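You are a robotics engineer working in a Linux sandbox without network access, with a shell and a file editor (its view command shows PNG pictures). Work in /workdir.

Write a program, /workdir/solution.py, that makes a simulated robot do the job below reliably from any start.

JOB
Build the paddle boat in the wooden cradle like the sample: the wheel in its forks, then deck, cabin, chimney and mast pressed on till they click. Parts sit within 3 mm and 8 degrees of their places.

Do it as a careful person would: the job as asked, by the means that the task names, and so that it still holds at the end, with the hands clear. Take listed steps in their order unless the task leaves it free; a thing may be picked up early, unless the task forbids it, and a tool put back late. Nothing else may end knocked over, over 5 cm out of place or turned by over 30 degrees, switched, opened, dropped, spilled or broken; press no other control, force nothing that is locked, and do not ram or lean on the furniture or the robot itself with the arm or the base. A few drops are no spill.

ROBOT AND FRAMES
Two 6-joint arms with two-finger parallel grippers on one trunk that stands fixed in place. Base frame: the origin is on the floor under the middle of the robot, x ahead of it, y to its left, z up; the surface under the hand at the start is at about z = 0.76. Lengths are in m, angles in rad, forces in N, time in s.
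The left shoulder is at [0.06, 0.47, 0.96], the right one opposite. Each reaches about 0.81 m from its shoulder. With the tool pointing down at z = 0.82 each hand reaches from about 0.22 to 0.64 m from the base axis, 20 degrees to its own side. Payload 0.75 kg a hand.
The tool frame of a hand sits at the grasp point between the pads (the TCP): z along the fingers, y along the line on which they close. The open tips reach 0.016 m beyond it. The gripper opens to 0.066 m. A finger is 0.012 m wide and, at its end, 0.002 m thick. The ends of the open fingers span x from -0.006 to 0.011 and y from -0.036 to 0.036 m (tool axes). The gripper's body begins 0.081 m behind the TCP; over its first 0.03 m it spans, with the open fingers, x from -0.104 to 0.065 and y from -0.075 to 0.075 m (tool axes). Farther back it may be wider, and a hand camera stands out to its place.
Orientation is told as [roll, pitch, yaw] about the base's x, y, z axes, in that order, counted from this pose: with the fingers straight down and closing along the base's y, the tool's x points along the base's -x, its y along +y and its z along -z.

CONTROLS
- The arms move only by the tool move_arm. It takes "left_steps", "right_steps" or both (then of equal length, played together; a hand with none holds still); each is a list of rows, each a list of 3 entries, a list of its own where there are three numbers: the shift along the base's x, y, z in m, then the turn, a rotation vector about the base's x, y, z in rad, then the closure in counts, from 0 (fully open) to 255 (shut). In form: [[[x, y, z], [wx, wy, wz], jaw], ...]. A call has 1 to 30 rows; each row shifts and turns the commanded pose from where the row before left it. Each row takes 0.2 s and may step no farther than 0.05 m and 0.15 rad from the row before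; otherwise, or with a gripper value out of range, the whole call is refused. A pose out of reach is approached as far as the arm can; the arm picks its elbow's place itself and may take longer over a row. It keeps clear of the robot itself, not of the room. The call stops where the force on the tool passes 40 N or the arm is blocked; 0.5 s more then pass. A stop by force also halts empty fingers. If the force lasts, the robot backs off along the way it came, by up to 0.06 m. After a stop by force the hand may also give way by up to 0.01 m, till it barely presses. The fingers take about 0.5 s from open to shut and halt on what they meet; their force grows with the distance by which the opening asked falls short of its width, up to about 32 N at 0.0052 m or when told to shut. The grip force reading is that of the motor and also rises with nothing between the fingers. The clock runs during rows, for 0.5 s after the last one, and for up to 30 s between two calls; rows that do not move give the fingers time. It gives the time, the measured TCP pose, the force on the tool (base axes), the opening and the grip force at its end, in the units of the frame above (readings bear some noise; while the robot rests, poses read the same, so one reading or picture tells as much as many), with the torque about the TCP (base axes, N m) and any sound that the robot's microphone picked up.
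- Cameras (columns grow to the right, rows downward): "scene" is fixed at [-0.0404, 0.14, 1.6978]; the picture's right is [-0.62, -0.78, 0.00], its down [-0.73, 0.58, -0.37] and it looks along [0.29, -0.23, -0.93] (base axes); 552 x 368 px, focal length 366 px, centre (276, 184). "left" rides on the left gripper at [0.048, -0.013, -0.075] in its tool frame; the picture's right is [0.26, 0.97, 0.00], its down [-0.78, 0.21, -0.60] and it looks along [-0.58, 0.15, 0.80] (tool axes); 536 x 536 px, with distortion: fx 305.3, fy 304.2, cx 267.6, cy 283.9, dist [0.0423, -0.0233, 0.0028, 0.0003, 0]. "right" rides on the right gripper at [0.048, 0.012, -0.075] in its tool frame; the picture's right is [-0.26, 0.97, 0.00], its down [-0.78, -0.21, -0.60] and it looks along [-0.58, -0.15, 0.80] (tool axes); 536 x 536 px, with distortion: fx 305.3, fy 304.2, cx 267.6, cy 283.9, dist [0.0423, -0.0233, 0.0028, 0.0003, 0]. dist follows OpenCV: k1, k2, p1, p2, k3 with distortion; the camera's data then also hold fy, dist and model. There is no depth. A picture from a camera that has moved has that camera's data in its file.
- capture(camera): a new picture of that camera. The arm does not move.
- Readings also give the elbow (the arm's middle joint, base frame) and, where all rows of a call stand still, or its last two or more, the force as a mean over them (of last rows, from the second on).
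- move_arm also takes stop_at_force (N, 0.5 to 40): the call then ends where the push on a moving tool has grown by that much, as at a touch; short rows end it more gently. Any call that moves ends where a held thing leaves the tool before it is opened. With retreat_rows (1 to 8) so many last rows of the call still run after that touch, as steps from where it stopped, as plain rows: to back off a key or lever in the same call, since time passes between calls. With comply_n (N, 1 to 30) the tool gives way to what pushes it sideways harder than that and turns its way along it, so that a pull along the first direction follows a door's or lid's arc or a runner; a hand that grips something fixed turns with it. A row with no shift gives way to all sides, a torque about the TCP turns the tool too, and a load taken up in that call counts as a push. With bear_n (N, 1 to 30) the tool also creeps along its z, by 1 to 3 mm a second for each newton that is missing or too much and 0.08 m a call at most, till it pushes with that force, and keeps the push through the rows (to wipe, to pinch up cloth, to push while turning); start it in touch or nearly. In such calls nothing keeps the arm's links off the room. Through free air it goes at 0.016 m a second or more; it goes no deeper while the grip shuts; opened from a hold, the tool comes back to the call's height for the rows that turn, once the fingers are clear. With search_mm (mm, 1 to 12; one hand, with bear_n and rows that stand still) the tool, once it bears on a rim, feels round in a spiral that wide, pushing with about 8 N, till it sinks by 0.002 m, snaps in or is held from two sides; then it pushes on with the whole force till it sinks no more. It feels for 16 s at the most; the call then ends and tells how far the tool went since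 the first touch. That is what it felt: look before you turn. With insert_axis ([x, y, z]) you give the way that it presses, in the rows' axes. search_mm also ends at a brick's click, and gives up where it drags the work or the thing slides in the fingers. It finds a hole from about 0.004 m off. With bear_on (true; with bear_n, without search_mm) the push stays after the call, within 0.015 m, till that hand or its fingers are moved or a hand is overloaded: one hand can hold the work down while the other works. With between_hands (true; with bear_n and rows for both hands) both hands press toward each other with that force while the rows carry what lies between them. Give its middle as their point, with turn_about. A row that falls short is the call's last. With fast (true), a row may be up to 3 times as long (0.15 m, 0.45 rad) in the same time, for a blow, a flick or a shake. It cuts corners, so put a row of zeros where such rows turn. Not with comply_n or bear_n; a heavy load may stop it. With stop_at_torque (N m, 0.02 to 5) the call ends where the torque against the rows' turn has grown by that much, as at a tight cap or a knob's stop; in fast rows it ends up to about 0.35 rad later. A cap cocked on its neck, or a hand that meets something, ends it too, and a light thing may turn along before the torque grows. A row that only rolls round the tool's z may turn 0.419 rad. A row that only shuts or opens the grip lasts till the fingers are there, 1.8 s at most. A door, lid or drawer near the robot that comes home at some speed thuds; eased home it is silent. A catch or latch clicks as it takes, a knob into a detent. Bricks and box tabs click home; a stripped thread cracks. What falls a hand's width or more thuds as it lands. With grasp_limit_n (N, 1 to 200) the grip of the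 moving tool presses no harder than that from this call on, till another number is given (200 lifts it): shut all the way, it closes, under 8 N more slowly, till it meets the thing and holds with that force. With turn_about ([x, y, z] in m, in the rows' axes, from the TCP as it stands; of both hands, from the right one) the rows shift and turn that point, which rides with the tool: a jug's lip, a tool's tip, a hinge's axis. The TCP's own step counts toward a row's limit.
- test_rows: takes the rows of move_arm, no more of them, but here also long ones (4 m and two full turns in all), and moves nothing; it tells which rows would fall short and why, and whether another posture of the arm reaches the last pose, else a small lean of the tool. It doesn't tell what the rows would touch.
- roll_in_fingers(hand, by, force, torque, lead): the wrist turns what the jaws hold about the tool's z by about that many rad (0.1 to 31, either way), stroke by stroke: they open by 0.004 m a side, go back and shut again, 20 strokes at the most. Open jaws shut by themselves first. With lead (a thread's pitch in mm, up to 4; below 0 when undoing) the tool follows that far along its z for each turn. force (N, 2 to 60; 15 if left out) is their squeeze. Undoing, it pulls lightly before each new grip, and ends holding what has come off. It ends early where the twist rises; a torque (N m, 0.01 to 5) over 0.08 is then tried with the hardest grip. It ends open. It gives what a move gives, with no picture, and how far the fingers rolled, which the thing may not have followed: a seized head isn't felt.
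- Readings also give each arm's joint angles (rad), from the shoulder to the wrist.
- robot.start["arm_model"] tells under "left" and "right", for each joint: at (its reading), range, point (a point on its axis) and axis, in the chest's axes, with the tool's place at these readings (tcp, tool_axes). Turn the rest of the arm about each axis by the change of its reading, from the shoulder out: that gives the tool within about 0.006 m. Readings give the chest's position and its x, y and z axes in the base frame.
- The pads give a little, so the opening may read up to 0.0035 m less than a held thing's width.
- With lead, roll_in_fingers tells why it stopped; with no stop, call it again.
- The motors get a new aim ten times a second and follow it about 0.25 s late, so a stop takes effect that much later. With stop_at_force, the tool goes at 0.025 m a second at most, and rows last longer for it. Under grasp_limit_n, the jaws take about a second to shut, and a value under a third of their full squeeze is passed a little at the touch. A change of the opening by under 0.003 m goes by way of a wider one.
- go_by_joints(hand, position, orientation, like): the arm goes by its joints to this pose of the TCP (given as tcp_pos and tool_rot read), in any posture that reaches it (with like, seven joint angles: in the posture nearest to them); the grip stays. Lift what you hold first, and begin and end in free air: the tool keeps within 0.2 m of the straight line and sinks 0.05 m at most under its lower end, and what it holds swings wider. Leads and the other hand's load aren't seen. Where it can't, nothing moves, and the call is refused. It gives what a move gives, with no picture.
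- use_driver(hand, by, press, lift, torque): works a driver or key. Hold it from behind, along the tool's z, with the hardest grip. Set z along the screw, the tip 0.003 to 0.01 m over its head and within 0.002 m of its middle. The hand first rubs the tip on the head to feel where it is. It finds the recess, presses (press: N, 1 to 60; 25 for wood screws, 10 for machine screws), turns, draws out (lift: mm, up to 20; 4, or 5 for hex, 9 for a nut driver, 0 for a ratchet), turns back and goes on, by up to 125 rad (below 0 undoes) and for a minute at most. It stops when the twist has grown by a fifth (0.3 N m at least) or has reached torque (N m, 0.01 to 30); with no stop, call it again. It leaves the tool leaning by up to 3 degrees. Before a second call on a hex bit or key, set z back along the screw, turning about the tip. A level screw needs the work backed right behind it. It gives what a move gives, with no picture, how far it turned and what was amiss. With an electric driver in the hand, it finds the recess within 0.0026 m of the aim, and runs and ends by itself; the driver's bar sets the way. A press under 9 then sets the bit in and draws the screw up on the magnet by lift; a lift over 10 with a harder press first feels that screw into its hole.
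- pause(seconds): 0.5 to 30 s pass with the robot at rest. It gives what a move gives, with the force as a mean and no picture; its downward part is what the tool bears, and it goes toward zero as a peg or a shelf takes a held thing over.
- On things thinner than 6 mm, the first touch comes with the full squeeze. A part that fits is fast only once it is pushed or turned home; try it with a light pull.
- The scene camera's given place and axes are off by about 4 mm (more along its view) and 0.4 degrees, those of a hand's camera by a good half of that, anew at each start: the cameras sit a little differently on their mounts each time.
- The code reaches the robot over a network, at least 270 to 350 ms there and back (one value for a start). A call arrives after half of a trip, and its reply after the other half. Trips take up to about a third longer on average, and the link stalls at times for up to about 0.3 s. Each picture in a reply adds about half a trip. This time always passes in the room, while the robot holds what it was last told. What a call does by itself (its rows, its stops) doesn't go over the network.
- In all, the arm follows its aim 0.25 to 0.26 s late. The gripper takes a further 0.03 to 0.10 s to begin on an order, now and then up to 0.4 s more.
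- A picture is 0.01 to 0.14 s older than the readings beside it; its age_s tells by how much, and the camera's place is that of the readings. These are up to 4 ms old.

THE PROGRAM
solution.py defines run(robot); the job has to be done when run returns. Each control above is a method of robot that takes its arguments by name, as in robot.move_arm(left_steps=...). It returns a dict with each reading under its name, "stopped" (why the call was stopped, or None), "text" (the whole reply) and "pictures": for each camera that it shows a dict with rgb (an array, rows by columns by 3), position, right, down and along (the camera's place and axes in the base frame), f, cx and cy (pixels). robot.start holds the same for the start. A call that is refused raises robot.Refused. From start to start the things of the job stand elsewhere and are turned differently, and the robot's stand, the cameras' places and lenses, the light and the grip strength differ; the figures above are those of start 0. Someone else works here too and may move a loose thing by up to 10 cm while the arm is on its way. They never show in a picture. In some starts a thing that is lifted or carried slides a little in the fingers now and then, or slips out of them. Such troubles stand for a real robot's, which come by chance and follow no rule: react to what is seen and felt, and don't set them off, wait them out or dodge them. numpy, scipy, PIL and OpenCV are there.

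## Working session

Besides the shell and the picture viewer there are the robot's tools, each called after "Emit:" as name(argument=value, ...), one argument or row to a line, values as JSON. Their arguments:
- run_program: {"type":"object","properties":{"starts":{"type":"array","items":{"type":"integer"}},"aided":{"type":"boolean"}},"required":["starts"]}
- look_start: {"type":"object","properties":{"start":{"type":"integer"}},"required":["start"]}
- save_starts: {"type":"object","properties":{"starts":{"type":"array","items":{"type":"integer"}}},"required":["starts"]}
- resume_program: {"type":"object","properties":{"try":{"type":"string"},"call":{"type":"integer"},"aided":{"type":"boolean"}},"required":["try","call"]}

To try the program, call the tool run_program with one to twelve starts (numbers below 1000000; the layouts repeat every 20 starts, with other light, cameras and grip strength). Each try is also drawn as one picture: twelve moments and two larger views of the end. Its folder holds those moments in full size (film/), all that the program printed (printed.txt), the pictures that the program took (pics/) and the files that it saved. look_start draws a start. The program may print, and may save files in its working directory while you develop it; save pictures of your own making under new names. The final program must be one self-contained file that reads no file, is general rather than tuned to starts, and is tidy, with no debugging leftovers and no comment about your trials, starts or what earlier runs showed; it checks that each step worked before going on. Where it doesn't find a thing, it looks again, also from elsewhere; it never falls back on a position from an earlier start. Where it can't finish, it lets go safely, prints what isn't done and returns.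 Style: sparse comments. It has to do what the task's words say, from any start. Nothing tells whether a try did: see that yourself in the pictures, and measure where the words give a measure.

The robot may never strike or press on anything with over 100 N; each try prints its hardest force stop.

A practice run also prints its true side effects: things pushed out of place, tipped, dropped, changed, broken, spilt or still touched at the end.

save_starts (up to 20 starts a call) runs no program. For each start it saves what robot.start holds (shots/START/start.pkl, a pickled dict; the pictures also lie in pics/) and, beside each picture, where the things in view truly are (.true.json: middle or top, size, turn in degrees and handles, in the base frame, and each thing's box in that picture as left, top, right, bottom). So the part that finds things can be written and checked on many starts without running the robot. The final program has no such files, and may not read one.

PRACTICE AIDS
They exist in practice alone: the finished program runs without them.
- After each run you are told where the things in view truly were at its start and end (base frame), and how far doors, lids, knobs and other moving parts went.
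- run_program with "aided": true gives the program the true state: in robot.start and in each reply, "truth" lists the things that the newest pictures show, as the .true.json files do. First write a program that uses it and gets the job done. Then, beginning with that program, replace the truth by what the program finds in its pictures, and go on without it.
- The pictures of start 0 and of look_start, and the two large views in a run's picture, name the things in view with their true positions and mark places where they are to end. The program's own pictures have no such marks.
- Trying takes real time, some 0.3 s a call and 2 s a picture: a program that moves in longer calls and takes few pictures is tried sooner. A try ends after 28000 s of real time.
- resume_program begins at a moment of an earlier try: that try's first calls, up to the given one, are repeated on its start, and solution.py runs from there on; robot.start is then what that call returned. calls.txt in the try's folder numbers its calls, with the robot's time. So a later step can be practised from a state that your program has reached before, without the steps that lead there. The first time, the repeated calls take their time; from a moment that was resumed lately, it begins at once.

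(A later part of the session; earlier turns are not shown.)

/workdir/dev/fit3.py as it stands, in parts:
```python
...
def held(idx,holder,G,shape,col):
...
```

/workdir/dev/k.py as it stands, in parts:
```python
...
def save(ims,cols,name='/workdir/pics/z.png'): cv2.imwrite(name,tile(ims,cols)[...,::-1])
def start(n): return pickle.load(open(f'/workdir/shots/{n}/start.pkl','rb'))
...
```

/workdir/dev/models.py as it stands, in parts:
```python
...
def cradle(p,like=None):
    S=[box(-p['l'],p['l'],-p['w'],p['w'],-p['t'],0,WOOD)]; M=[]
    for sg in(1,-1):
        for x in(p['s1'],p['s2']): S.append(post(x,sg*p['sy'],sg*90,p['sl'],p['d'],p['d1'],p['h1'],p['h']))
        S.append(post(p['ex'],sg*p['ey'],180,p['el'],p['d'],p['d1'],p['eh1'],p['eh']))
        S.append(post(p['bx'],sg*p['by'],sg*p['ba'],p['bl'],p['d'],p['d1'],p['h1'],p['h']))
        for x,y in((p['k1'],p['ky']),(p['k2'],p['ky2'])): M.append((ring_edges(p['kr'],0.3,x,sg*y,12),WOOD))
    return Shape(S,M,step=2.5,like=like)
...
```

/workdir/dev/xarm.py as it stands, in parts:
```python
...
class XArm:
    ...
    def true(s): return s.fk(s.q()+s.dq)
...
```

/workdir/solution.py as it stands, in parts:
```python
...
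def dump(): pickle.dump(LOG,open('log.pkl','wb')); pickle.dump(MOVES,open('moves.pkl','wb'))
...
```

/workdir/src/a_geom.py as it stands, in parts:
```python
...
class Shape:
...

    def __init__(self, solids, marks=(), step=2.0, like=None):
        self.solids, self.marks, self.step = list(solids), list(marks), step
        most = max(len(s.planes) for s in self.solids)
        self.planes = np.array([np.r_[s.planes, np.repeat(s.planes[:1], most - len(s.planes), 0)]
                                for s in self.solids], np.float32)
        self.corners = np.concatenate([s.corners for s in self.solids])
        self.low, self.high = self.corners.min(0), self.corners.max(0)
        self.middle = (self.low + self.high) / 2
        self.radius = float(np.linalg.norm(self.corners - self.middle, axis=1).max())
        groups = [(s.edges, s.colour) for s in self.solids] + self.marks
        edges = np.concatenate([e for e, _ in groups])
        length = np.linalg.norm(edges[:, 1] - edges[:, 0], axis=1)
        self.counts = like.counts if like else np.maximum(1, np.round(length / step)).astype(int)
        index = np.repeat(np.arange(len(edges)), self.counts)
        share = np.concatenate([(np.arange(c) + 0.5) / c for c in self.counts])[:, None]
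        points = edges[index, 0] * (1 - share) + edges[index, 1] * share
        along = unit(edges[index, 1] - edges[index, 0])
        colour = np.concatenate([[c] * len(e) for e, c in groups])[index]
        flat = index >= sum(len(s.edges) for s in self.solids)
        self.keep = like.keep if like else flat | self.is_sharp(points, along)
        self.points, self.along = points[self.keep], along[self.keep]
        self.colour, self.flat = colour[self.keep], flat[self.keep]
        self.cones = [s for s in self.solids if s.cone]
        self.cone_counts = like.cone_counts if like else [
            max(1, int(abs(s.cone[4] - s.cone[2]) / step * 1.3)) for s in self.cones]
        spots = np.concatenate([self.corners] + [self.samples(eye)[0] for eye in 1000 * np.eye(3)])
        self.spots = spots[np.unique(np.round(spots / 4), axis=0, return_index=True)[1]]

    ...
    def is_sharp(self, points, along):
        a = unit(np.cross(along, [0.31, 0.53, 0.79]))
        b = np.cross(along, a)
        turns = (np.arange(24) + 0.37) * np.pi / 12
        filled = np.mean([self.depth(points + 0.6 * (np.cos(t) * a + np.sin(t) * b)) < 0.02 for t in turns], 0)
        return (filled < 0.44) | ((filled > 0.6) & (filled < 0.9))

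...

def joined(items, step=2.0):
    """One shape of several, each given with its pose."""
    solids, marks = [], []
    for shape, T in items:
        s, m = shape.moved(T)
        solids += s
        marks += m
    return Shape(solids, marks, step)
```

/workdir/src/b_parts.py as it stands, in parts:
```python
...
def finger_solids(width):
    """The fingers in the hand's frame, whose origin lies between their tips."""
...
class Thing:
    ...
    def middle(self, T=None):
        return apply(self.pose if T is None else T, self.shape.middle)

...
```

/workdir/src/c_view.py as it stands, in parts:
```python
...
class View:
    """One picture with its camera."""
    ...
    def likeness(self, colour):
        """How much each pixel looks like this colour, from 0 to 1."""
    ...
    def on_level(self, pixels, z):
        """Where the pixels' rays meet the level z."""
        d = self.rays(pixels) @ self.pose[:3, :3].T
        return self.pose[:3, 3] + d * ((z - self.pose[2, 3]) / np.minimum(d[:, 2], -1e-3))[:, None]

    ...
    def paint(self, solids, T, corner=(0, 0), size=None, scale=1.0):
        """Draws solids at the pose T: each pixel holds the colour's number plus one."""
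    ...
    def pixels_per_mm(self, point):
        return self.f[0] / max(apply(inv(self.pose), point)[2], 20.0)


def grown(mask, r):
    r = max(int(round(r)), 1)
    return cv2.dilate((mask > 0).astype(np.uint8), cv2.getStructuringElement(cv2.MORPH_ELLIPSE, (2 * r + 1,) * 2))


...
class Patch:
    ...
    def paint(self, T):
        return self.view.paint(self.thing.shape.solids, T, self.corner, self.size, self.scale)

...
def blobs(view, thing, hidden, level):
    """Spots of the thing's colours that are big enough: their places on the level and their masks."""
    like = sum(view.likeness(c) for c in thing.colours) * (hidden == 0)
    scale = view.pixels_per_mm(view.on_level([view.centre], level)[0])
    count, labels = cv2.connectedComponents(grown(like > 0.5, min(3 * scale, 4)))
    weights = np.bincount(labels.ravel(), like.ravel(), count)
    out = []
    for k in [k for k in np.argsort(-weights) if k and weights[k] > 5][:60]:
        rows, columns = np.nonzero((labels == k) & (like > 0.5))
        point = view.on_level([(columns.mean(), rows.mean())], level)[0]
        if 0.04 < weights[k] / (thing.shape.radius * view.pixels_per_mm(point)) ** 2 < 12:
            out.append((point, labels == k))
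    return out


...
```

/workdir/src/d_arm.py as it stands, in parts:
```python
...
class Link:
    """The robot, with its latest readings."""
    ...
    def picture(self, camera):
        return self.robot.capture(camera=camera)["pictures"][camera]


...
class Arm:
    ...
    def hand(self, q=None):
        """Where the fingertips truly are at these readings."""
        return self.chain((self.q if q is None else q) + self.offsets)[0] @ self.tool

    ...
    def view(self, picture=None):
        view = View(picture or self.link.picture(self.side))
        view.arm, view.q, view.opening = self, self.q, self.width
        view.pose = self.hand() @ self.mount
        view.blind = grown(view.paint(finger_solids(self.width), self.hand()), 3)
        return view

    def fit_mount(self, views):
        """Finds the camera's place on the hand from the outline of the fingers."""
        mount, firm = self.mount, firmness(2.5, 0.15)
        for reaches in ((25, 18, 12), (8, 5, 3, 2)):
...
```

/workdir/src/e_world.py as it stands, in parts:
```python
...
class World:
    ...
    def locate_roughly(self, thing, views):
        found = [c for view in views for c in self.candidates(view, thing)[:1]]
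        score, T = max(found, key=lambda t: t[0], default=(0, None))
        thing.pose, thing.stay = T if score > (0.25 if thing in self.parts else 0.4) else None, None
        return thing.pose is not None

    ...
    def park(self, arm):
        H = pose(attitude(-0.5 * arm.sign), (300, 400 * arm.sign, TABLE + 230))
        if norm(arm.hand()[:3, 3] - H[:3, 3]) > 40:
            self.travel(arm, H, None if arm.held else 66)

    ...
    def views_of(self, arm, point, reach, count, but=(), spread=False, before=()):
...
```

View /workdir/start0/pics/000_scene.png

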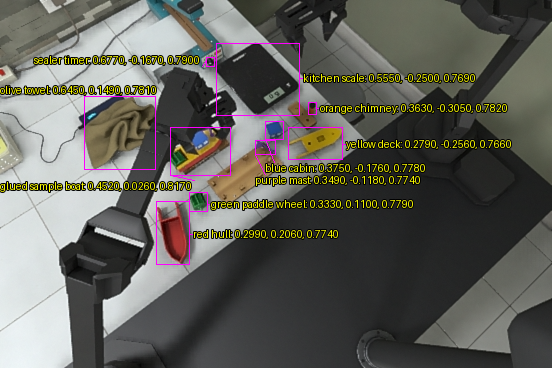

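```bash
cd /workdir; cat dev/zoom.py; ls runs runs/003_start0 | head -40; tail -5 runs/003_start0/calls.txt; python -c "
import json;d=json.load(open('shots/0/pics/000_scene.true.json'));print(json.dumps(d)[:3000])"
```

```text
import pickle,sys,cv2,numpy as np
def crop(im,x,y,w,h,s,grid=True,gain=1.0):
    c=im[y:y+h,x:x+w]
    if gain!=1: c=(255*(c/255.)**(1/gain)).astype(np.uint8)
    c=cv2.resize(c,None,fx=s,fy=s,interpolation=cv2.INTER_CUBIC)
    c=np.pad(c,((0,int(h*s)-c.shape[0]),(0,int(w*s)-c.shape[1]),(0,0)))
    if grid:
        for gx in range((x+19)//20*20,x+w,20):
            cv2.line(c,(int((gx-x+.5)*s),0),(int((gx-x+.5)*s),6),(0,255,255),1); cv2.putText(c,str(gx),(int((gx-x)*s)-10,16),0,0.33,(0,255,255),1)
        for gy in range((y+19)//20*20,y+h,20):
            cv2.line(c,(0,int((gy-y+.5)*s)),(6,int((gy-y+.5)*s)),(0,255,255),1); cv2.putText(c,str(gy),(8,int((gy-y)*s)+5),0,0.33,(0,255,255),1)
    return c
def tile(cs,cols):
    h=max(c.shape[0] for c in cs); w=max(c.shape[1] for c in cs)
    W=np.zeros(((len(cs)+cols-1)//cols*h,cols*w,3),np.uint8)
    for k,c in enumerate(cs): W[k//cols*h:k//cols*h+c.shape[0],k%cols*w:k%cols*w+c.shape[1]]=c
    return W
if __name__=='__main__':
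    L=pickle.load(open(sys.argv[1],'rb'))
    w,h,s,cols=[int(v) for v in sys.argv[2].split(',')]
    cs=[]
    for a in sys.argv[3:]:
        i,x,y=[int(v) for v in a.split(',')]
        cs.append(crop(L[i]['pic']['rgb'],x,y,w,h,s,gain=1.3))
    cv2.imwrite('/workdir/pics/z.png',tile(cs,cols)[...,::-1])
runs:
002_start1
003_start0
004_start2
005_start2
006_start2

runs/003_start0:
calls.txt
film
film.png
pics
printed.txt
solution.py
48 51.1 s move_arm
49 52.3 s move_arm
50 53.6 s move_arm
51 54.6 s move_arm
52 54.9 s capture
{"time_s": 0.0, "things": [{"name": "red hull", "centre": [0.299, 0.206, 0.774], "size": [0.159, 0.054, 0.028], "yaw": 160.0, "tilt": 0, "foot_top_z": [0.76, 0.788], "box": [156, 201, 189, 264]}, {"name": "green paddle wheel", "centre": [0.333, 0.11, 0.779], "size": [0.038, 0.037, 0.056], "yaw": -103.0, "tilt": 90, "foot_top_z": [0.76, 0.797], "box": [189, 192, 207, 211]}, {"name": "yellow deck", "centre": [0.279, -0.256, 0.766], "size": [0.159, 0.054, 0.013], "yaw": -104.0, "tilt": 0, "foot_top_z": [0.76, 0.773], "box": [288, 127, 342, 159]}, {"name": "blue cabin", "centre": [0.375, -0.176, 0.778], "size": [0.04, 0.036, 0.036], "yaw": -107.0, "tilt": 0, "foot_top_z": [0.76, 0.795], "box": [265, 121, 283, 139]}, {"name": "orange chimney", "centre": [0.363, -0.305, 0.782], "size": [0.019, 0.019, 0.044], "yaw": 139.0, "tilt": 0, "foot_top_z": [0.76, 0.804], "box": [308, 102, 316, 114]}, {"name": "purple mast", "centre": [0.349, -0.118, 0.774], "size": [0.032, 0.011, 0.066], "yaw": 103.0, "tilt": 93, "foot_top_z": [0.765, 0.782], "box": [255, 140, 275, 154]}, {"name": "glued sample boat", "centre": [0.452, 0.026, 0.817], "size": [0.162, 0.056, 0.114], "yaw": -90.0, "tilt": 0, "foot_top_z": [0.76, 0.874], "box": [170, 127, 230, 175]}, {"name": "marker pen",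 "centre": [0.505, 0.05, 0.769], "size": [0.135, 0.02, 0.018], "yaw": -78.0, "tilt": 0, "foot_top_z": [0.76, 0.778]}, {"name": "kitchen scale tare button", "centre": [0.469, -0.305, 0.779], "handles": [[0.469, -0.305, 0.781]], "moves": "slides", "axis": [0.0, 0.0, -1.0], "now": -0.0, "shut_open": [0.0, 0.002]}, {"name": "olive towel", "centre": [0.645, 0.149, 0.781], "corners": [[0.715, 0.235, 0.782], [0.595, 0.283, 0.763], [0.606, 0.054, 0.763], [0.724, 0.079, 0.779]], "top_z": 0.828, "box": [84, 96, 155, 169]}, {"name": "kitchen scale", "centre": [0.555, -0.25, 0.769], "size": [0.17, 0.22, 0.018], "yaw": -90.0, "tilt": 0, "foot_top_z": [0.76, 0.778], "box": [216, 43, 299, 115]}, {"name": "sealer timer", "centre": [0.677, -0.167, 0.79], "handles": [[0.675, -0.167, 0.79]], "moves": "turns", "axis": [1.0, 0.0, 0.0], "pivot": [0.684, -0.167, 0.79], "now": -51.4, "shut_open": [-120.0, 120.0], "box": [206, 57, 214, 66]}]}
```

```bash
cd /workdir; python - <<'E'
import re
s=open('src/c_view.py').read()
s=s.replace("""    like = sum(view.likeness(c) for c in thing.colours) * (hidden == 0)
    scale = view.pixels_per_mm(view.on_level([view.centre], level)[0])""","""    like = sum(view.likeness(c) for c in thing.colours if c != BLACK) * (hidden == 0)
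    scale = view.pixels_per_mm(view.on_level([view.centre], level)[0])""")
s=s.replace("if 0.04 < weights[k]","if 0.02 < weights[k]")
open('src/c_view.py','w').write(s)
s=open('src/a_geom.py').read()
s=s.replace("step=2.0, like=None):","step=2.0):")
s=s.replace("""        self.counts = like.counts if like else np.maximum(1, np.round(length / step)).astype(int)
        index = np.repeat(np.arange(len(edges)), self.counts)
        share = np.concatenate([(np.arange(c) + 0.5) / c for c in self.counts])[:, None]""","""        counts = np.maximum(1, np.round(length / step)).astype(int)
        index = np.repeat(np.arange(len(edges)), counts)
        share = np.concatenate([(np.arange(c) + 0.5) / c for c in counts])[:, None]""")
s=s.replace("""        self.keep = like.keep if like else flat | self.is_sharp(points, along)
        self.points, self.along = points[self.keep], along[self.keep]
        self.colour, self.flat = colour[self.keep], flat[self.keep]
        self.cones = [s for s in self.solids if s.cone]
        self.cone_counts = like.cone_counts if like else [
            max(1, int(abs(s.cone[4] - s.cone[2]) / step * 1.3)) for s in self.cones]""","""        keep = flat | self.is_sharp(points, along)
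        self.points, self.along, self.colour = points[keep], along[keep], colour[keep]
        self.cones = [s for s in self.solids if s.cone]
        self.cone_counts = [max(1, int(abs(s.cone[4] - s.cone[2]) / step * 1.3)) for s in self.cones]""")
open('src/a_geom.py','w').write(s)
s=open('src/d_arm.py').read()
s=s.replace("""        view.arm, view.q, view.opening = self, self.q, self.width
        view.pose = self.hand() @ self.mount
        view.blind = grown(view.paint(finger_solids(self.width), self.hand()), 3)
        return view
""","""        view.arm, view.q, view.opening = self, self.q, self.width
        return self.place_view(view)

    def place_view(self, view):
        view.pose = self.hand(view.q) @ self.mount
        view.blind = grown(view.paint(finger_solids(view.opening), self.hand(view.q)), 3)
        return view
""")
open('src/d_arm.py','w').write(s)
E
mkdir -p dev/tail; cat > dev/log.py <<'E'


# ---- dev logging
import pickle as _pickle, time as _time, traceback as _tb
np.set_printoptions(precision=2, suppress=True, linewidth=200)
LOG = []
NOTES = []
def note(kind, **k):
    NOTES.append(dict(kind=kind, at=len(LOG), **k))
class Recorder:
    def __init__(self, robot):
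        self._r, self.start, self.Refused = robot, robot.start, robot.Refused
    def __getattr__(self, name):
        def f(**k):
            try:
                r = getattr(self._r, name)(**k)
            except self.Refused as e:
                LOG.append((name, k, str(e))); raise
            LOG.append((name, k, r))
            return r
        return f
_send = Arm.send
def _logged_send(self, aims, **o):
    q0, a0 = self.q, self.aim
    out = _send(self, aims, **o)
    note('send', side=self.side, q0=q0, aim0=a0, aims=aims, q=self.q, held=self.held and self.held.name, options=o)
    return out
Arm.send = _logged_send
_run = run
def run(robot):
    t = _time.time()
    try:
        _run(Recorder(robot))
    except BaseException:
        _tb.print_exc(file=__import__('sys').stdout)
    finally:
        if not getattr(robot, 'replay', False):
            _pickle.dump(dict(start=robot.start, log=LOG, notes=NOTES), open('log.pkl', 'wb'))
        print('calls', len(LOG), 'pictures', sum(l[0] == 'capture' for l in LOG), 'real', round(_time.time() - t), 'cpu', round(_time.process_time()))
E
cat > /tmp/x4.py <<'E'


def run(robot):
    link = Link(robot)
    arms = [Arm(link, side) for side in ("left", "right")]
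    world = World(link, arms)
    pictures = robot.start["pictures"]
    for arm in arms:
        arm.fit_mount([arm.view(pictures[arm.side])])
    for arm in arms:
        world.park(arm)
    scene = View(link.picture("scene"))
    views = [arm.view() for arm in arms]
    for t in world.things:
        print(t.name, world.locate_roughly(t, [scene]), None if t.pose is None else t.middle())
    for arm in arms:
        for y in (280, 60):
            views += world.views_of(arm, np.array([340.0, y * arm.sign, TABLE]), 330, 1)
        views += world.views_of(arm, world.cradle.middle(), 210, 5, spread=True)
E
cat src/*.py /tmp/x4.py dev/log.py > solution.py; python -c "import solution"
```

```text
(no output)
```

Emit:
run_program(
  starts=[0,3,7,9],
)

```text
start 0: the program ran to its end; ended at 80 s after 36 calls; force stops 0; side effects: none; picture: runs/007_start0/film.png
truly, at the start (base frame, m): red hull middle [0.299, 0.206, 0.774], turned 160.0 degrees; green paddle wheel middle [0.333, 0.11, 0.779], turned -103.0 degrees; yellow deck middle [0.279, -0.256, 0.766], turned -104.0 degrees; blue cabin middle [0.375, -0.176, 0.778], turned -107.0 degrees; orange chimney middle [0.363, -0.305, 0.782], turned 139.0 degrees; purple mast middle [0.349, -0.118, 0.774], turned 103.0 degrees; glued sample boat middle [0.452, 0.026, 0.817], turned -90.0 degrees; marker pen middle [0.505, 0.05, 0.769], turned -78.0 degrees; kitchen scale tare button middle [0.469, -0.305, 0.779], slid to -0.0 (shut 0.0, open 0.002); olive towel middle [0.645, 0.149, 0.781]; kitchen scale middle [0.555, -0.25, 0.769], turned -90.0 degrees; sealer timer middle [0.677, -0.167, 0.79], turned to -51.4 degrees (shut -120.0, open 120.0)
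truly, at the end (base frame, m): red hull middle [0.299, 0.206, 0.774], turned 160.0 degrees; green paddle wheel middle [0.333, 0.11, 0.779], turned -103.0 degrees; yellow deck middle [0.279, -0.256, 0.766], turned -104.0 degrees; blue cabin middle [0.375, -0.176, 0.778], turned -107.0 degrees; orange chimney middle [0.363, -0.305, 0.782], turned 139.0 degrees; purple mast middle [0.349, -0.118, 0.774], turned 103.0 degrees; glued sample boat middle [0.452, 0.026, 0.817], turned -90.0 degrees; kitchen scale tare button middle [0.469, -0.305, 0.779], slid to -0.0 (shut 0.0, open 0.002); marker pen middle [0.505, 0.05, 0.769], turned -78.0 degrees; kitchen scale middle [0.555, -0.25, 0.769], turned -90.0 degrees; sealer timer middle [0.677, -0.167, 0.79], turned to -51.4 degrees (shut -120.0, open 120.0); olive towel middle [0.645, 0.149, 0.781]
truly, parts that move: kitchen scale tare button slides from 0 (shut) to 2 (open) mm: -0 at the start, -0 to -0 on the way, -0 at the end; sealer timer turns from -120 (shut) to 120 (open) degrees: -51.4 at the start, -51.4 to -51.4 on the way, -51.4 at the end
sample True [455.75  26.24 817.05]
cradle True [328.63 -19.47 772.05]
rack True [ 371.7  -282.89  766.8 ]
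hull True [302.03 204.45 773.9 ]
wheel True [332.51 109.56 779.1 ]
deck True [ 278.48 -261.56  766.35]
cabin True [ 379.54 -183.92  777.65]
chimney True [ 365.62 -310.59  781.9 ]
mast True [ 355.35 -126.39  763.42]
calls 36 pictures 17 real 56 cpu 5

start 3: the program ran to its end; ended at 82 s after 37 calls; force stops 0; side effects: none; picture: runs/007_start3/film.png
truly, at the start (base frame, m): red hull middle [0.369, 0.31, 0.774], turned 168.0 degrees; green paddle wheel middle [0.32, 0.146, 0.779], turned -71.0 degrees; yellow deck middle [0.285, -0.199, 0.766], turned -90.0 degrees; blue cabin middle [0.399, -0.274, 0.778], turned 35.0 degrees; orange chimney middle [0.369, 0.055, 0.792], turned -83.0 degrees; purple mast middle [0.428, -0.016, 0.77], turned 0.0 degrees; glued sample boat middle [0.502, 0.076, 0.817], turned -90.0 degrees; marker pen middle [0.555, 0.1, 0.769], turned -78.0 degrees; kitchen scale tare button middle [0.519, -0.255, 0.779], slid to -0.0 (shut 0.0, open 0.002); olive towel middle [0.695, 0.199, 0.781]
truly, at the end (base frame, m): red hull middle [0.369, 0.31, 0.774], turned 168.0 degrees; green paddle wheel middle [0.32, 0.146, 0.779], turned -71.0 degrees; yellow deck middle [0.285, -0.199, 0.766], turned -90.0 degrees; orange chimney middle [0.369, 0.055, 0.792], turned -83.0 degrees; purple mast middle [0.428, -0.016, 0.77], turned 0.0 degrees; glued sample boat middle [0.502, 0.076, 0.817], turned -90.0 degrees; marker pen middle [0.555, 0.1, 0.769], turned -78.0 degrees; kitchen scale tare button middle [0.519, -0.255, 0.779], slid to -0.0 (shut 0.0, open 0.002); kitchen scale middle [0.605, -0.2, 0.769], turned -90.0 degrees; olive towel middle [0.695, 0.199, 0.781]; sealer timer middle [0.727, -0.117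, 0.79], turned to -51.4 degrees (shut -120.0, open 120.0)
truly, parts that move: kitchen scale tare button slides from 0 (shut) to 2 (open) mm: -0 at the start, -0 to -0 on the way, -0 at the end; sealer timer turns from -120 (shut) to 120 (open) degrees: -51.4 at the start, -51.4 to -51.4 on the way, -51.4 at the end
sample True [506.45  76.92 817.05]
cradle True [380.75  10.02 772.05]
rack True [ 425.9  -226.58  766.8 ]
hull True [372.66 307.81 773.9 ]
wheel True [320.05 142.71 779.1 ]
deck True [ 291.05 -200.16  766.35]
cabin True [ 405.66 -275.07  777.65]
chimney True [299.9  117.89 781.9 ]
mast True [441.5  -15.35 763.42]
calls 37 pictures 17 real 54 cpu 5

start 7: the program ran to its end; ended at 75 s after 35 calls; force stops 0; side effects: none; picture: runs/007_start7/film.png
truly, at the start (base frame, m): red hull middle [0.475, 0.382, 0.774], turned 8.0 degrees; green paddle wheel middle [0.342, 0.257, 0.779], turned -90.0 degrees; yellow deck middle [0.327, -0.102, 0.766], turned -95.0 degrees; blue cabin middle [0.441, 0.058, 0.778], turned 80.0 degrees; orange chimney middle [0.43, -0.008, 0.782], turned -51.0 degrees; purple mast middle [0.432, -0.181, 0.764], turned -58.0 degrees; glued sample boat middle [0.502, 0.176, 0.817], turned -90.0 degrees; kitchen scale tare button middle [0.519, -0.155, 0.779], slid to -0.0 (shut 0.0, open 0.002); marker pen middle [0.555, 0.2, 0.769], turned -78.0 degrees; kitchen scale middle [0.605, -0.1, 0.769], turned -90.0 degrees; olive towel middle [0.695, 0.3, 0.781]; sealer timer middle [0.727, -0.016, 0.79], turned to -51.4 degrees (shut -120.0, open 120.0)
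truly, at the end (base frame, m): red hull middle [0.475, 0.382, 0.774], turned 8.0 degrees; green paddle wheel middle [0.342, 0.257, 0.779], turned -90.0 degrees; yellow deck middle [0.327, -0.102, 0.766], turned -95.0 degrees; blue cabin middle [0.441, 0.058, 0.778], turned 80.0 degrees; orange chimney middle [0.43, -0.008, 0.782], turned -51.0 degrees; purple mast middle [0.432, -0.181, 0.764], turned -58.0 degrees; glued sample boat middle [0.502, 0.176, 0.817], turned -90.0 degrees; marker pen middle [0.555, 0.2, 0.769], turned -78.0 degrees; kitchen scale tare button middle [0.519, -0.155, 0.779], slid to -0.0 (shut 0.0, open 0.002); kitchen scale middle [0.605, -0.1, 0.769], turned -90.0 degrees; sealer timer middle [0.727, -0.016, 0.79], turned to -51.4 degrees (shut -120.0, open 120.0); olive towel middle [0.695, 0.3, 0.781]
truly, parts that move: kitchen scale tare button slides from 0 (shut) to 2 (open) mm: -0 at the start, -0 to -0 on the way, -0 at the end; sealer timer turns from -120 (shut) to 120 (open) degrees: -51.4 at the start, -51.4 to -51.4 on the way, -51.4 at the end
sample True [501.37 178.9  817.05]
cradle True [373.33 111.43 772.05]
rack True [ 420.93 -126.62  766.8 ]
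hull True [474.97 379.01 773.9 ]
wheel True [339.42 249.45 779.1 ]
deck True [ 327.36 -103.31  766.35]
cabin True [441.67  57.38 777.65]
chimney True [503.35  83.72 781.9 ]
mast True [ 432.77 -180.14  763.42]
calls 35 pictures 17 real 51 cpu 4

start 9: the program ran to its end; ended at 78 s after 37 calls; force stops 0; side effects: none; picture: runs/007_start9/film.png
truly, at the start (base frame, m): red hull middle [0.374, 0.258, 0.774], turned 154.0 degrees; green paddle wheel middle [0.353, 0.109, 0.779], turned -86.0 degrees; yellow deck middle [0.265, -0.251, 0.766], turned -90.0 degrees; blue cabin middle [0.391, -0.205, 0.778], turned 46.0 degrees; orange chimney middle [0.342, -0.154, 0.769], turned -140.0 degrees; purple mast middle [0.322, -0.081, 0.774], turned 162.0 degrees; kitchen scale tare button middle [0.469, -0.305, 0.779], slid to -0.0 (shut 0.0, open 0.002); glued sample boat middle [0.452, 0.026, 0.817], turned -90.0 degrees; kitchen scale middle [0.555, -0.25, 0.769], turned -90.0 degrees; marker pen middle [0.505, 0.05, 0.769], turned -78.0 degrees; sealer timer middle [0.677, -0.167, 0.79], turned to -51.4 degrees (shut -120.0, open 120.0); olive towel middle [0.645, 0.149, 0.781]; sealer arm middle [0.829, -0.18, 0.898], turned to -20.0 degrees (shut -20.0, open 0.0)
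truly, at the end (base frame, m): red hull middle [0.374, 0.258, 0.774], turned 154.0 degrees; green paddle wheel middle [0.353, 0.109, 0.779], turned -86.0 degrees; yellow deck middle [0.265, -0.251, 0.766], turned -90.0 degrees; blue cabin middle [0.391, -0.205, 0.778], turned 46.0 degrees; orange chimney middle [0.342, -0.154, 0.769], turned -140.0 degrees; purple mast middle [0.322, -0.081, 0.774], turned 162.0 degrees; glued sample boat middle [0.452, 0.026, 0.817], turned -90.0 degrees; marker pen middle [0.505, 0.05, 0.769], turned -78.0 degrees; kitchen scale middle [0.555, -0.25, 0.769], turned -90.0 degrees; sealer timer middle [0.677, -0.167, 0.79], turned to -51.4 degrees (shut -120.0, open 120.0); olive towel middle [0.645, 0.149, 0.781]
truly, parts that move: kitchen scale tare button slides from 0 (shut) to 2 (open) mm: -0 at the start, -0 to -0 on the way, -0 at the end; sealer timer turns from -120 (shut) to 120 (open) degrees: -51.4 at the start, -51.4 to -51.4 on the way, -51.4 at the end; sealer arm turns from -20 (shut) to 0 (open) degrees: -20 at the start, -20 to -20 on the way, -20 at the end
sample True [451.15  30.03 817.05]
cradle True [324.55 -34.32 772.05]
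rack True [ 366.79 -272.3   766.8 ]
hull True [372.51 261.27 773.9 ]
wheel True [350.24 113.52 779.1 ]
deck True [ 261.79 -248.54  766.35]
cabin True [ 389.59 -200.56  777.65]
chimney False None
mast True [322.59 -76.54 763.42]
calls 37 pictures 17 real 53 cpu 4
```

```bash
cd /workdir; cat >> dev/k.py <<'E'
def load(run): return pickle.load(open(glob.glob(f'/workdir/runs/{run}*/log.pkl')[0],'rb'))
def shots(L):
    """(index, camera, picture, reading) of each capture"""
    out=[]; r=L['start']
    for i,(n,k,rep) in enumerate(L['log']):
        if n=='capture': out.append((i,k['camera'],rep['pictures'][k['camera']],r))
        elif not isinstance(rep,str): r=rep
    return out
E
cat > dev/sh.py <<'E'
from k import *
L=load(sys.argv[1]); S=shots(L); size=int(sys.argv[2]); cols=int(sys.argv[3])
idx=eval('list('+sys.argv[4]+')') if len(sys.argv)>4 else range(len(S))
ims=[]
for j in idx:
    i,c,p,r=S[j]; im=np.ascontiguousarray(p['rgb'][...,:3]); s=size/max(im.shape[:2]); im=cv2.resize(im,None,fx=s,fy=s,interpolation=cv2.INTER_AREA)
    cv2.putText(im,f'{j}/{i} {c}',(3,12),0,0.42,(0,0,0),3); cv2.putText(im,f'{j}/{i} {c}',(3,12),0,0.42,(255,255,0),1); ims.append(im)
save(ims,cols)
E
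cd dev; python sh.py 007_start3 260 6; python -c "
from k import *
L=load('007_start3'); print(L['log'][0][2]['text']); print(L['log'][0][2].keys())"
```

```text
Traceback (most recent call last):
  File "/workdir/dev/sh.py", line 2, in <module>
    L=load(sys.argv[1]); S=shots(L); size=int(sys.argv[2]); cols=int(sys.argv[3])
  File "/workdir/dev/k.py", line 29, in load
    def load(run): return pickle.load(open(glob.glob(f'/workdir/runs/{run}*/log.pkl')[0],'rb'))
                                           ~~~~~~~~~~~~~~~~~~~~~~~~~~~~~~~~~~~~~~~~~~^^^
IndexError: list index out of range
Traceback (most recent call last):
  File "<string>", line 3, in <module>
    L=load('007_start3'); print(L['log'][0][2]['text']); print(L['log'][0][2].keys())
  File "/workdir/dev/k.py", line 29, in load
    def load(run): return pickle.load(open(glob.glob(f'/workdir/runs/{run}*/log.pkl')[0],'rb'))
                                           ~~~~~~~~~~~~~~~~~~~~~~~~~~~~~~~~~~~~~~~~~~^^^
IndexError: list index out of range
```

View /workdir/pics/z.png

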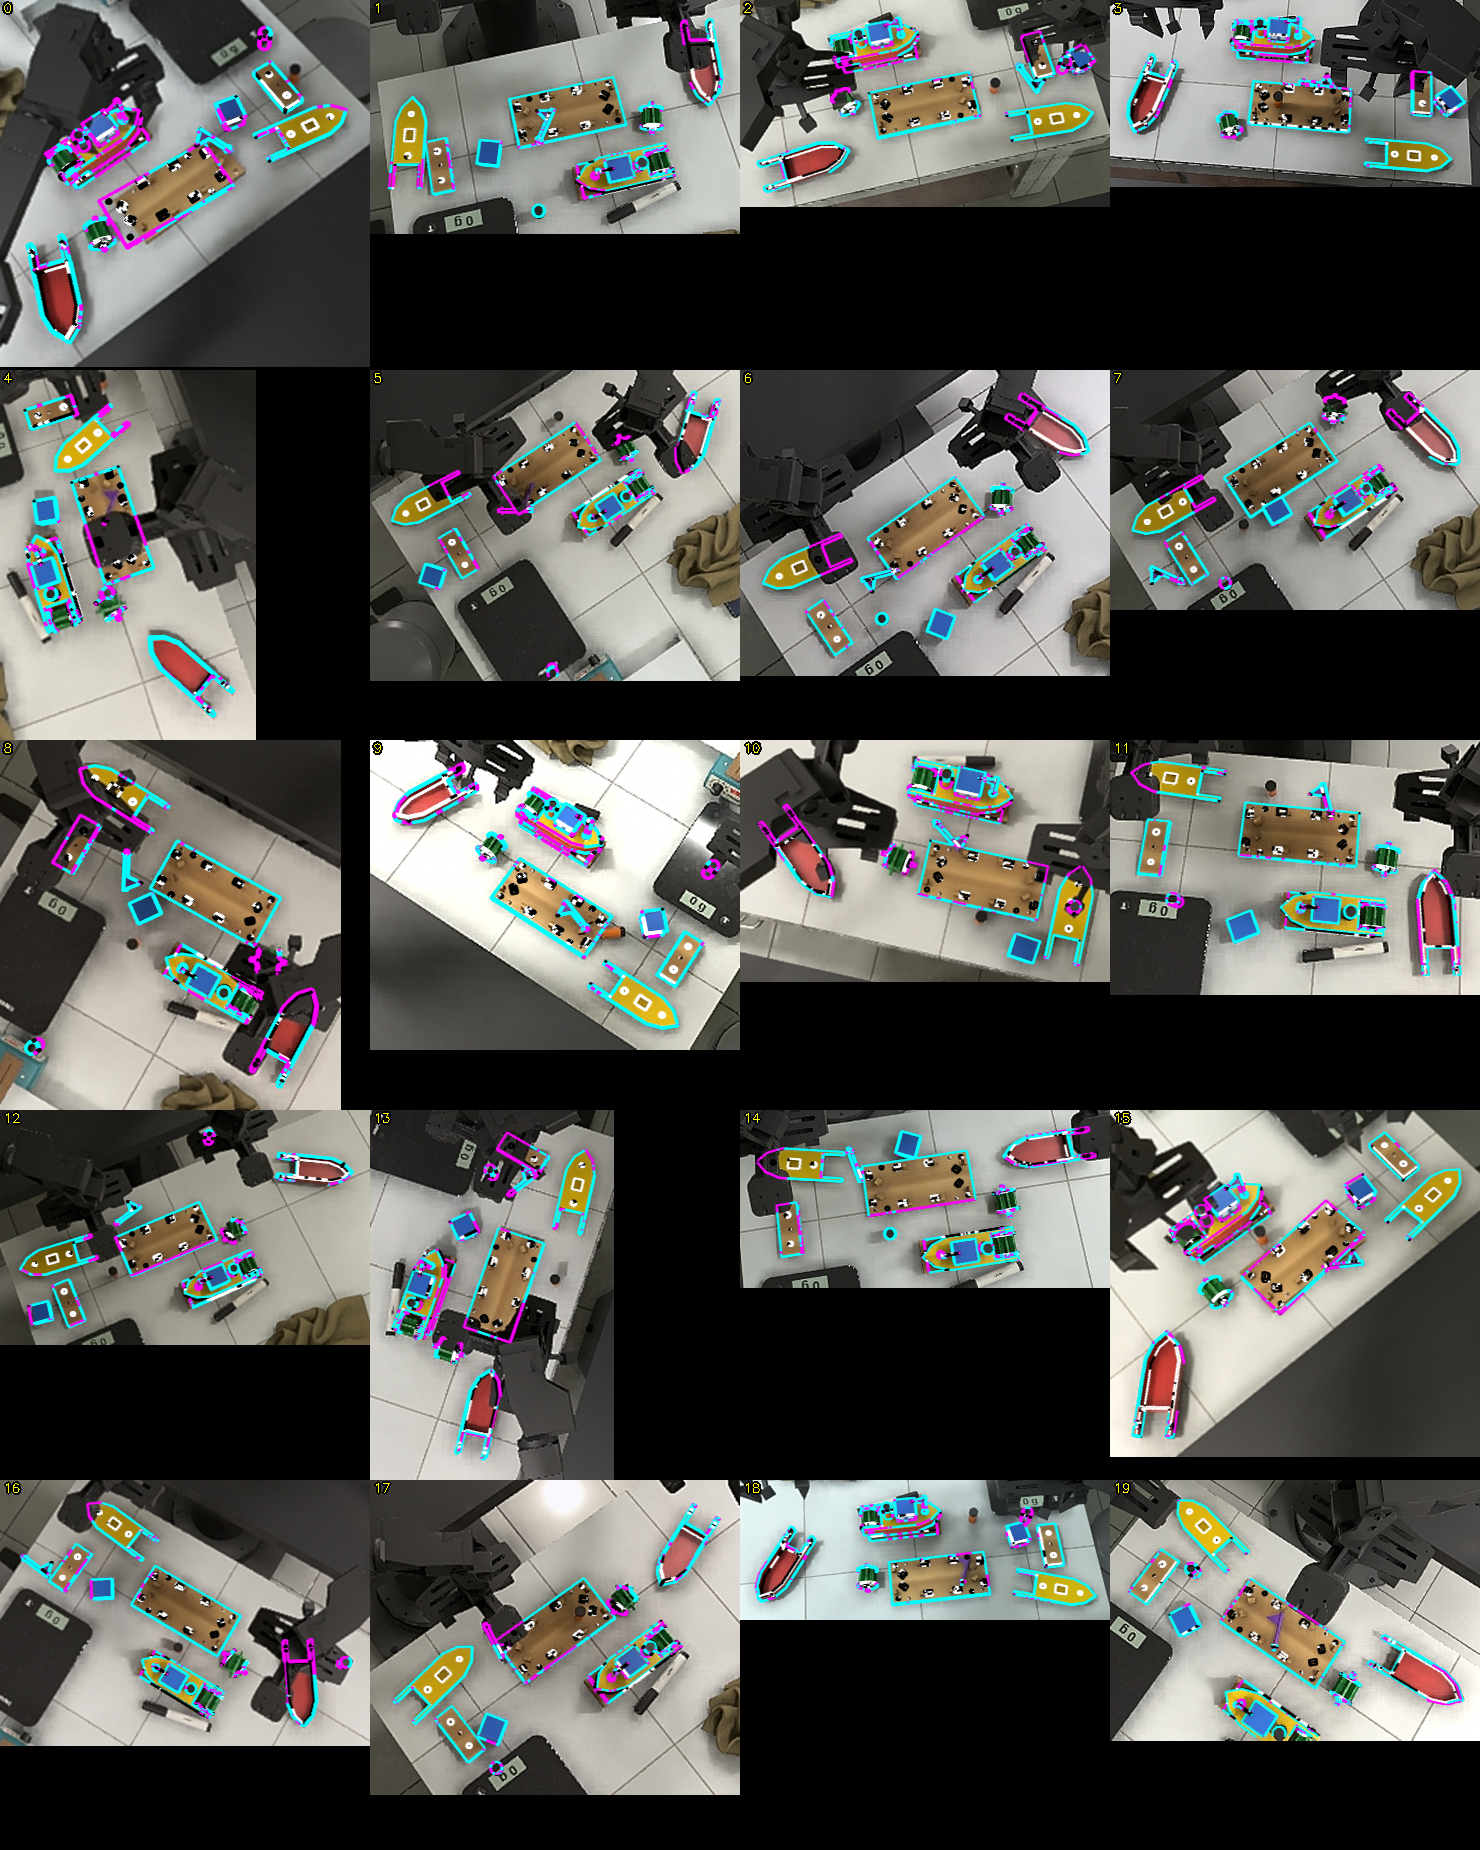

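```bash
cd /workdir; ls -la runs/006_start2 runs/003_start0 runs/007_start0 runs; cat runs/007_start3/printed.txt | tail -3; cat runs/007_start3/pics/005_left.json; head -8 runs/007_start3/calls.txt; sed -n 1,69p dev/xarm.py | grep -n "pic"
```

```text
runs:
total 44
drwxr-xr-x 11 agent agent 4096 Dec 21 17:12 .
drwxr-xr-x  9 agent agent 4096 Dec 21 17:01 ..
drwxr-xr-x  3 agent agent 4096 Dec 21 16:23 002_start1
drwxr-xr-x  4 agent agent 4096 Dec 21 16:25 003_start0
drwxr-xr-x  4 agent agent 4096 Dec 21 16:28 004_start2
drwxr-xr-x  4 agent agent 4096 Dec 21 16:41 005_start2
drwxr-xr-x  4 agent agent 4096 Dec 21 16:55 006_start2
drwxr-xr-x  4 agent agent 4096 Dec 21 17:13 007_start0
drwxr-xr-x  4 agent agent 4096 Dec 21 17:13 007_start3
drwxr-xr-x  4 agent agent 4096 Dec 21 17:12 007_start7
drwxr-xr-x  4 agent agent 4096 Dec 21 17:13 007_start9

runs/003_start0:
total 1252
drwxr-xr-x  4 agent agent    4096 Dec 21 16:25 .
drwxr-xr-x 11 agent agent    4096 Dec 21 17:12 ..
-rw-r--r--  1 agent agent     968 Jan  1  1970 calls.txt
drwxr-xr-x  2 agent agent    4096 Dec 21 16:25 film
-rw-r--r--  1 agent agent 1239796 Jan  1  1970 film.png
drwxr-xr-x  2 agent agent    4096 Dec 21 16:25 pics
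-rw-r--r--  1 agent agent   12524 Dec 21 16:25 printed.txt
-rw-r--r--  1 agent agent    1807 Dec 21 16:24 solution.py

runs/006_start2:
total 1368
drwxr-xr-x  4 agent agent    4096 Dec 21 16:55 .
drwxr-xr-x 11 agent agent    4096 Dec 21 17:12 ..
-rw-r--r--  1 agent agent    2179 Jan  1  1970 calls.txt
drwxr-xr-x  2 agent agent    4096 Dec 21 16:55 film
-rw-r--r--  1 agent agent 1194491 Jan  1  1970 film.png
-rw-r--r--  1 agent agent       5 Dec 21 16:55 log.pkl
-rw-r--r--  1 agent agent  151836 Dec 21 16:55 moves.pkl
drwxr-xr-x  2 agent agent    4096 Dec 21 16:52 pics
-rw-r--r--  1 agent agent    7119 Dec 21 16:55 printed.txt
-rw-r--r--  1 agent agent   14325 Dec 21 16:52 solution.py

runs/007_start0:
total 1444
drwxr-xr-x  4 agent agent    4096 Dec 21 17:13 .
drwxr-xr-x 11 agent agent    4096 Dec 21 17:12 ..
-rw-r--r--  1 agent agent     653 Jan  1  1970 calls.txt
drwxr-xr-x  2 agent agent    4096 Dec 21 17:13 film
-rw-r--r--  1 agent agent 1389060 Jan  1  1970 film.png
drwxr-xr-x  2 agent agent    4096 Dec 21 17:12 pics
-rw-r--r--  1 agent agent     356 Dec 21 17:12 printed.txt
-rw-r--r--  1 agent agent   60929 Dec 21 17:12 solution.py
chimney True [299.9  117.89 781.9 ]
mast True [441.5  -15.35 763.42]
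calls 37 pictures 17 real 54 cpu 5
{"position": [0.2525, 0.4131, 1.0862], "right": [0.2341, 0.9722, -0.013], "down": [0.777, -0.179, 0.6035], "along": [0.5844, -0.1515, -0.7972], "f": 305.3, "cx": 267.6, "cy": 283.9, "fy": 304.2, "dist": [0.0423, -0.0233, 0.0028, 0.0003, 0], "model": "radial", "age_s": 0.028}1 2.6 s move_arm
2 6.1 s move_arm
3 6.4 s capture
4 6.9 s capture
5 7.5 s capture
6 12.4 s move_arm
7 12.8 s capture
8 15.6 s move_arm
2:import pickle
37:            extra={k:v for k,v in s.r.items() if not k.startswith(('left_','right_','chest','text','truth','pictures','left joints','right joints')) and k!='t' and v is not None}
39:        MOVES.append(dict(side=s.side,qa=s.qa.copy(),q=s.q(),aim=s.aim,r={k:v for k,v in s.r.items() if k not in('pictures','truth','text')}))
62:        LOG.append(dict(tag=tag,cam=s.side,pic=c['pictures'][s.side],truth=c.get('truth'),r={k:v for k,v in r.items() if k not in('pictures','truth','text')}))
63:def dump(): pickle.dump(LOG,open('log.pkl','wb')); pickle.dump(MOVES,open('moves.pkl','wb'))
```

```bash
cd /workdir; python - <<'E'
s=open('dev/log.py').read()
s=s.replace("if not getattr(robot, 'replay', False):","if type(robot).__name__ != 'Replay':")
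s=s.replace("LOG.append((name, k, r))","LOG.append((name, k, {**r, 'pictures': {c: {a: b for a, b in p.items() if a != 'rgb'} for c, p in (r.get('pictures') or {}).items()}}))")
open('dev/log.py','w').write(s)
s=open('dev/k.py').read()
s=s.replace("def load(run): return pickle.load(open(glob.glob(f'/workdir/runs/{run}*/log.pkl')[0],'rb'))","""def load(run):
    d=(glob.glob(f'/workdir/runs/{run}')+glob.glob(f'/workdir/runs/{run}*'))[0]; L=pickle.load(open(d+'/log.pkl','rb')); L['dir']=d
    files=[f for f in sorted(glob.glob(d+'/pics/*.png'),key=lambda f:int(os.path.basename(f).split('_')[0])) if not os.path.basename(f).startswith('000')]
    caps=[(k['camera'],r) for n,k,r in L['log'] if n=='capture']
    assert len(files)==len(caps),(len(files),len(caps))
    for f,(c,r) in zip(files,caps):
        assert c in f
        r['pictures'][c]['rgb']=np.ascontiguousarray(cv2.imread(f)[...,::-1])
    return L""")
open('dev/k.py','w').write(s)
E
sed -i 's/^        print(t.name, world.locate_roughly(t, \[scene\]).*/        world.locate_roughly(t, [scene])/' /tmp/x4.py
cat src/*.py /tmp/x4.py dev/log.py > solution.py; python -c "import solution"; rm -rf runs/007*; df -h . | tail -1
```

```text
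/dev/vda        252G  1.7G   80G   3% /
```

Emit:
run_program(
  starts=[0,3,9],
)

```text
start 0: the program ran to its end; ended at 80 s after 36 calls; force stops 0; side effects: none; picture: runs/008_start0/film.png
truly, at the start (base frame, m): red hull middle [0.299, 0.206, 0.774], turned 160.0 degrees; green paddle wheel middle [0.333, 0.11, 0.779], turned -103.0 degrees; yellow deck middle [0.279, -0.256, 0.766], turned -104.0 degrees; blue cabin middle [0.375, -0.176, 0.778], turned -107.0 degrees; orange chimney middle [0.363, -0.305, 0.782], turned 139.0 degrees; purple mast middle [0.349, -0.118, 0.774], turned 103.0 degrees; glued sample boat middle [0.452, 0.026, 0.817], turned -90.0 degrees; marker pen middle [0.505, 0.05, 0.769], turned -78.0 degrees; kitchen scale tare button middle [0.469, -0.305, 0.779], slid to -0.0 (shut 0.0, open 0.002); olive towel middle [0.645, 0.149, 0.781]; kitchen scale middle [0.555, -0.25, 0.769], turned -90.0 degrees; sealer timer middle [0.677, -0.167, 0.79], turned to -51.4 degrees (shut -120.0, open 120.0)
truly, at the end (base frame, m): red hull middle [0.299, 0.206, 0.774], turned 160.0 degrees; green paddle wheel middle [0.333, 0.11, 0.779], turned -103.0 degrees; yellow deck middle [0.279, -0.256, 0.766], turned -104.0 degrees; blue cabin middle [0.375, -0.176, 0.778], turned -107.0 degrees; orange chimney middle [0.363, -0.305, 0.782], turned 139.0 degrees; purple mast middle [0.349, -0.118, 0.774], turned 103.0 degrees; glued sample boat middle [0.452, 0.026, 0.817], turned -90.0 degrees; marker pen middle [0.505, 0.05, 0.769], turned -78.0 degrees; kitchen scale tare button middle [0.469, -0.305, 0.779], slid to -0.0 (shut 0.0, open 0.002); kitchen scale middle [0.555, -0.25, 0.769], turned -90.0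 degrees; sealer timer middle [0.677, -0.167, 0.79], turned to -51.4 degrees (shut -120.0, open 120.0); olive towel middle [0.645, 0.149, 0.781]
truly, parts that move: kitchen scale tare button slides from 0 (shut) to 2 (open) mm: -0 at the start, -0 to -0 on the way, -0 at the end; sealer timer turns from -120 (shut) to 120 (open) degrees: -51.4 at the start, -51.4 to -51.4 on the way, -51.4 at the end
calls 36 pictures 17 real 50 cpu 5

start 3: the program ran to its end; ended at 82 s after 37 calls; force stops 0; side effects: none; picture: runs/008_start3/film.png
truly, at the start (base frame, m): red hull middle [0.369, 0.31, 0.774], turned 168.0 degrees; green paddle wheel middle [0.32, 0.146, 0.779], turned -71.0 degrees; yellow deck middle [0.285, -0.199, 0.766], turned -90.0 degrees; blue cabin middle [0.399, -0.274, 0.778], turned 35.0 degrees; orange chimney middle [0.369, 0.055, 0.792], turned -83.0 degrees; purple mast middle [0.428, -0.016, 0.77], turned 0.0 degrees; glued sample boat middle [0.502, 0.076, 0.817], turned -90.0 degrees; marker pen middle [0.555, 0.1, 0.769], turned -78.0 degrees; kitchen scale tare button middle [0.519, -0.255, 0.779], slid to -0.0 (shut 0.0, open 0.002); olive towel middle [0.695, 0.199, 0.781]
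truly, at the end (base frame, m): red hull middle [0.369, 0.31, 0.774], turned 168.0 degrees; green paddle wheel middle [0.32, 0.146, 0.779], turned -71.0 degrees; yellow deck middle [0.285, -0.199, 0.766], turned -90.0 degrees; orange chimney middle [0.369, 0.055, 0.792], turned -83.0 degrees; purple mast middle [0.428, -0.016, 0.77], turned 0.0 degrees; glued sample boat middle [0.502, 0.076, 0.817], turned -90.0 degrees; marker pen middle [0.555, 0.1, 0.769], turned -78.0 degrees; kitchen scale tare button middle [0.519, -0.255, 0.779], slid to -0.0 (shut 0.0, open 0.002); kitchen scale middle [0.605, -0.2, 0.769], turned -90.0 degrees; olive towel middle [0.695, 0.199, 0.781]; sealer timer middle [0.727, -0.117, 0.79], turned to -51.4 degrees (shut -120.0, open 120.0)
truly, parts that move: kitchen scale tare button slides from 0 (shut) to 2 (open) mm: -0 at the start, -0 to -0 on the way, -0 at the end; sealer timer turns from -120 (shut) to 120 (open) degrees: -51.4 at the start, -51.4 to -51.4 on the way, -51.4 at the end
calls 37 pictures 17 real 49 cpu 5

start 9: the program ran to its end; ended at 75 s after 36 calls; force stops 0; side effects: none; picture: runs/008_start9/film.png
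truly, at the start (base frame, m): red hull middle [0.374, 0.258, 0.774], turned 154.0 degrees; green paddle wheel middle [0.353, 0.109, 0.779], turned -86.0 degrees; yellow deck middle [0.265, -0.251, 0.766], turned -90.0 degrees; blue cabin middle [0.391, -0.205, 0.778], turned 46.0 degrees; orange chimney middle [0.342, -0.154, 0.769], turned -140.0 degrees; purple mast middle [0.322, -0.081, 0.774], turned 162.0 degrees; kitchen scale tare button middle [0.469, -0.305, 0.779], slid to -0.0 (shut 0.0, open 0.002); glued sample boat middle [0.452, 0.026, 0.817], turned -90.0 degrees; kitchen scale middle [0.555, -0.25, 0.769], turned -90.0 degrees; marker pen middle [0.505, 0.05, 0.769], turned -78.0 degrees; sealer timer middle [0.677, -0.167, 0.79], turned to -51.4 degrees (shut -120.0, open 120.0); olive towel middle [0.645, 0.149, 0.781]; sealer arm middle [0.829, -0.18, 0.898], turned to -20.0 degrees (shut -20.0, open 0.0)
truly, at the end (base frame, m): red hull middle [0.374, 0.258, 0.774], turned 154.0 degrees; green paddle wheel middle [0.353, 0.109, 0.779], turned -86.0 degrees; yellow deck middle [0.226, -0.208, 0.766], turned -96.0 degrees; blue cabin middle [0.391, -0.205, 0.778], turned 46.0 degrees; orange chimney middle [0.342, -0.154, 0.769], turned -140.0 degrees; purple mast middle [0.322, -0.081, 0.774], turned 162.0 degrees; glued sample boat middle [0.452, 0.026, 0.817], turned -90.0 degrees; kitchen scale tare button middle [0.469, -0.305, 0.779], slid to -0.0 (shut 0.0, open 0.002); marker pen middle [0.505, 0.05, 0.769], turned -78.0 degrees; kitchen scale middle [0.555, -0.25, 0.769], turned -90.0 degrees; sealer timer middle [0.677, -0.167, 0.79], turned to -51.4 degrees (shut -120.0, open 120.0); olive towel middle [0.645, 0.149, 0.781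]
truly, parts that move: kitchen scale tare button slides from 0 (shut) to 2 (open) mm: -0 at the start, -0 to -0 on the way, -0 at the end; sealer timer turns from -120 (shut) to 120 (open) degrees: -51.4 at the start, -51.4 to -51.4 on the way, -51.4 at the end; sealer arm turns from -20 (shut) to 0 (open) degrees: -20 at the start, -20 to -20 on the way, -20 at the end
calls 36 pictures 17 real 48 cpu 4
```

```bash
cd /workdir/dev; python sh.py 008_start3 240 6; python -c "
from k import *
L=load('008_start3'); print(L['log'][0][2]['text']); print(L['log'][0][2].keys())"
```

```text
t: 2.6
left_tcp_pos: [0.3014, 0.3998, 1.0127]
left_tool_rot: [-0.012, -0.009, -0.501]
left_force: [9.2, -2.7, 3.2]
left_ft_torque: [0.03, 0.24, 0.0]
left_gripper_width: 0.066
left_gripper_force: 0.0
left_joint angles: [0.272, -0.346, 0.0, 2.084, 0.014, 1.4, -0.232]
left_elbow: [0.0166, 0.4799, 1.2641]
right_tcp_pos: [0.276, -0.0878, 1.0634]
right_tool_rot: [-0.012, 0.009, 0.002]
right_force: [-4.5, -6.8, -5.2]
right_ft_torque: [0.18, -0.18, 0.0]
right_gripper_width: 0.066
right_gripper_force: 0.1
right_joint angles: [1.054, 0.293, 0.0, 1.168, 0.003, 1.696, 1.052]
right_elbow: [0.1303, -0.3419, 1.2288]
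left joints allow a turn about the tool's z of: [2.793, -3.142]
chest position: [0.0002, -0.0001, 0.96]
chest axes: [[1.0, 0.0, 0.0], [0.0, 1.0, 0.0], [0.0, 0.0, 1.0]]
dict_keys(['stopped', 'text', 't', 'left_tcp_pos', 'left_tool_rot', 'left_force', 'left_ft_torque', 'left_gripper_width', 'left_gripper_force', 'left_joint angles', 'left_elbow', 'right_tcp_pos', 'right_tool_rot', 'right_force', 'right_ft_torque', 'right_gripper_width', 'right_gripper_force', 'right_joint angles', 'right_elbow', "left joints allow a turn about the tool's z of", 'chest position', 'chest axes', 'pictures'])
```

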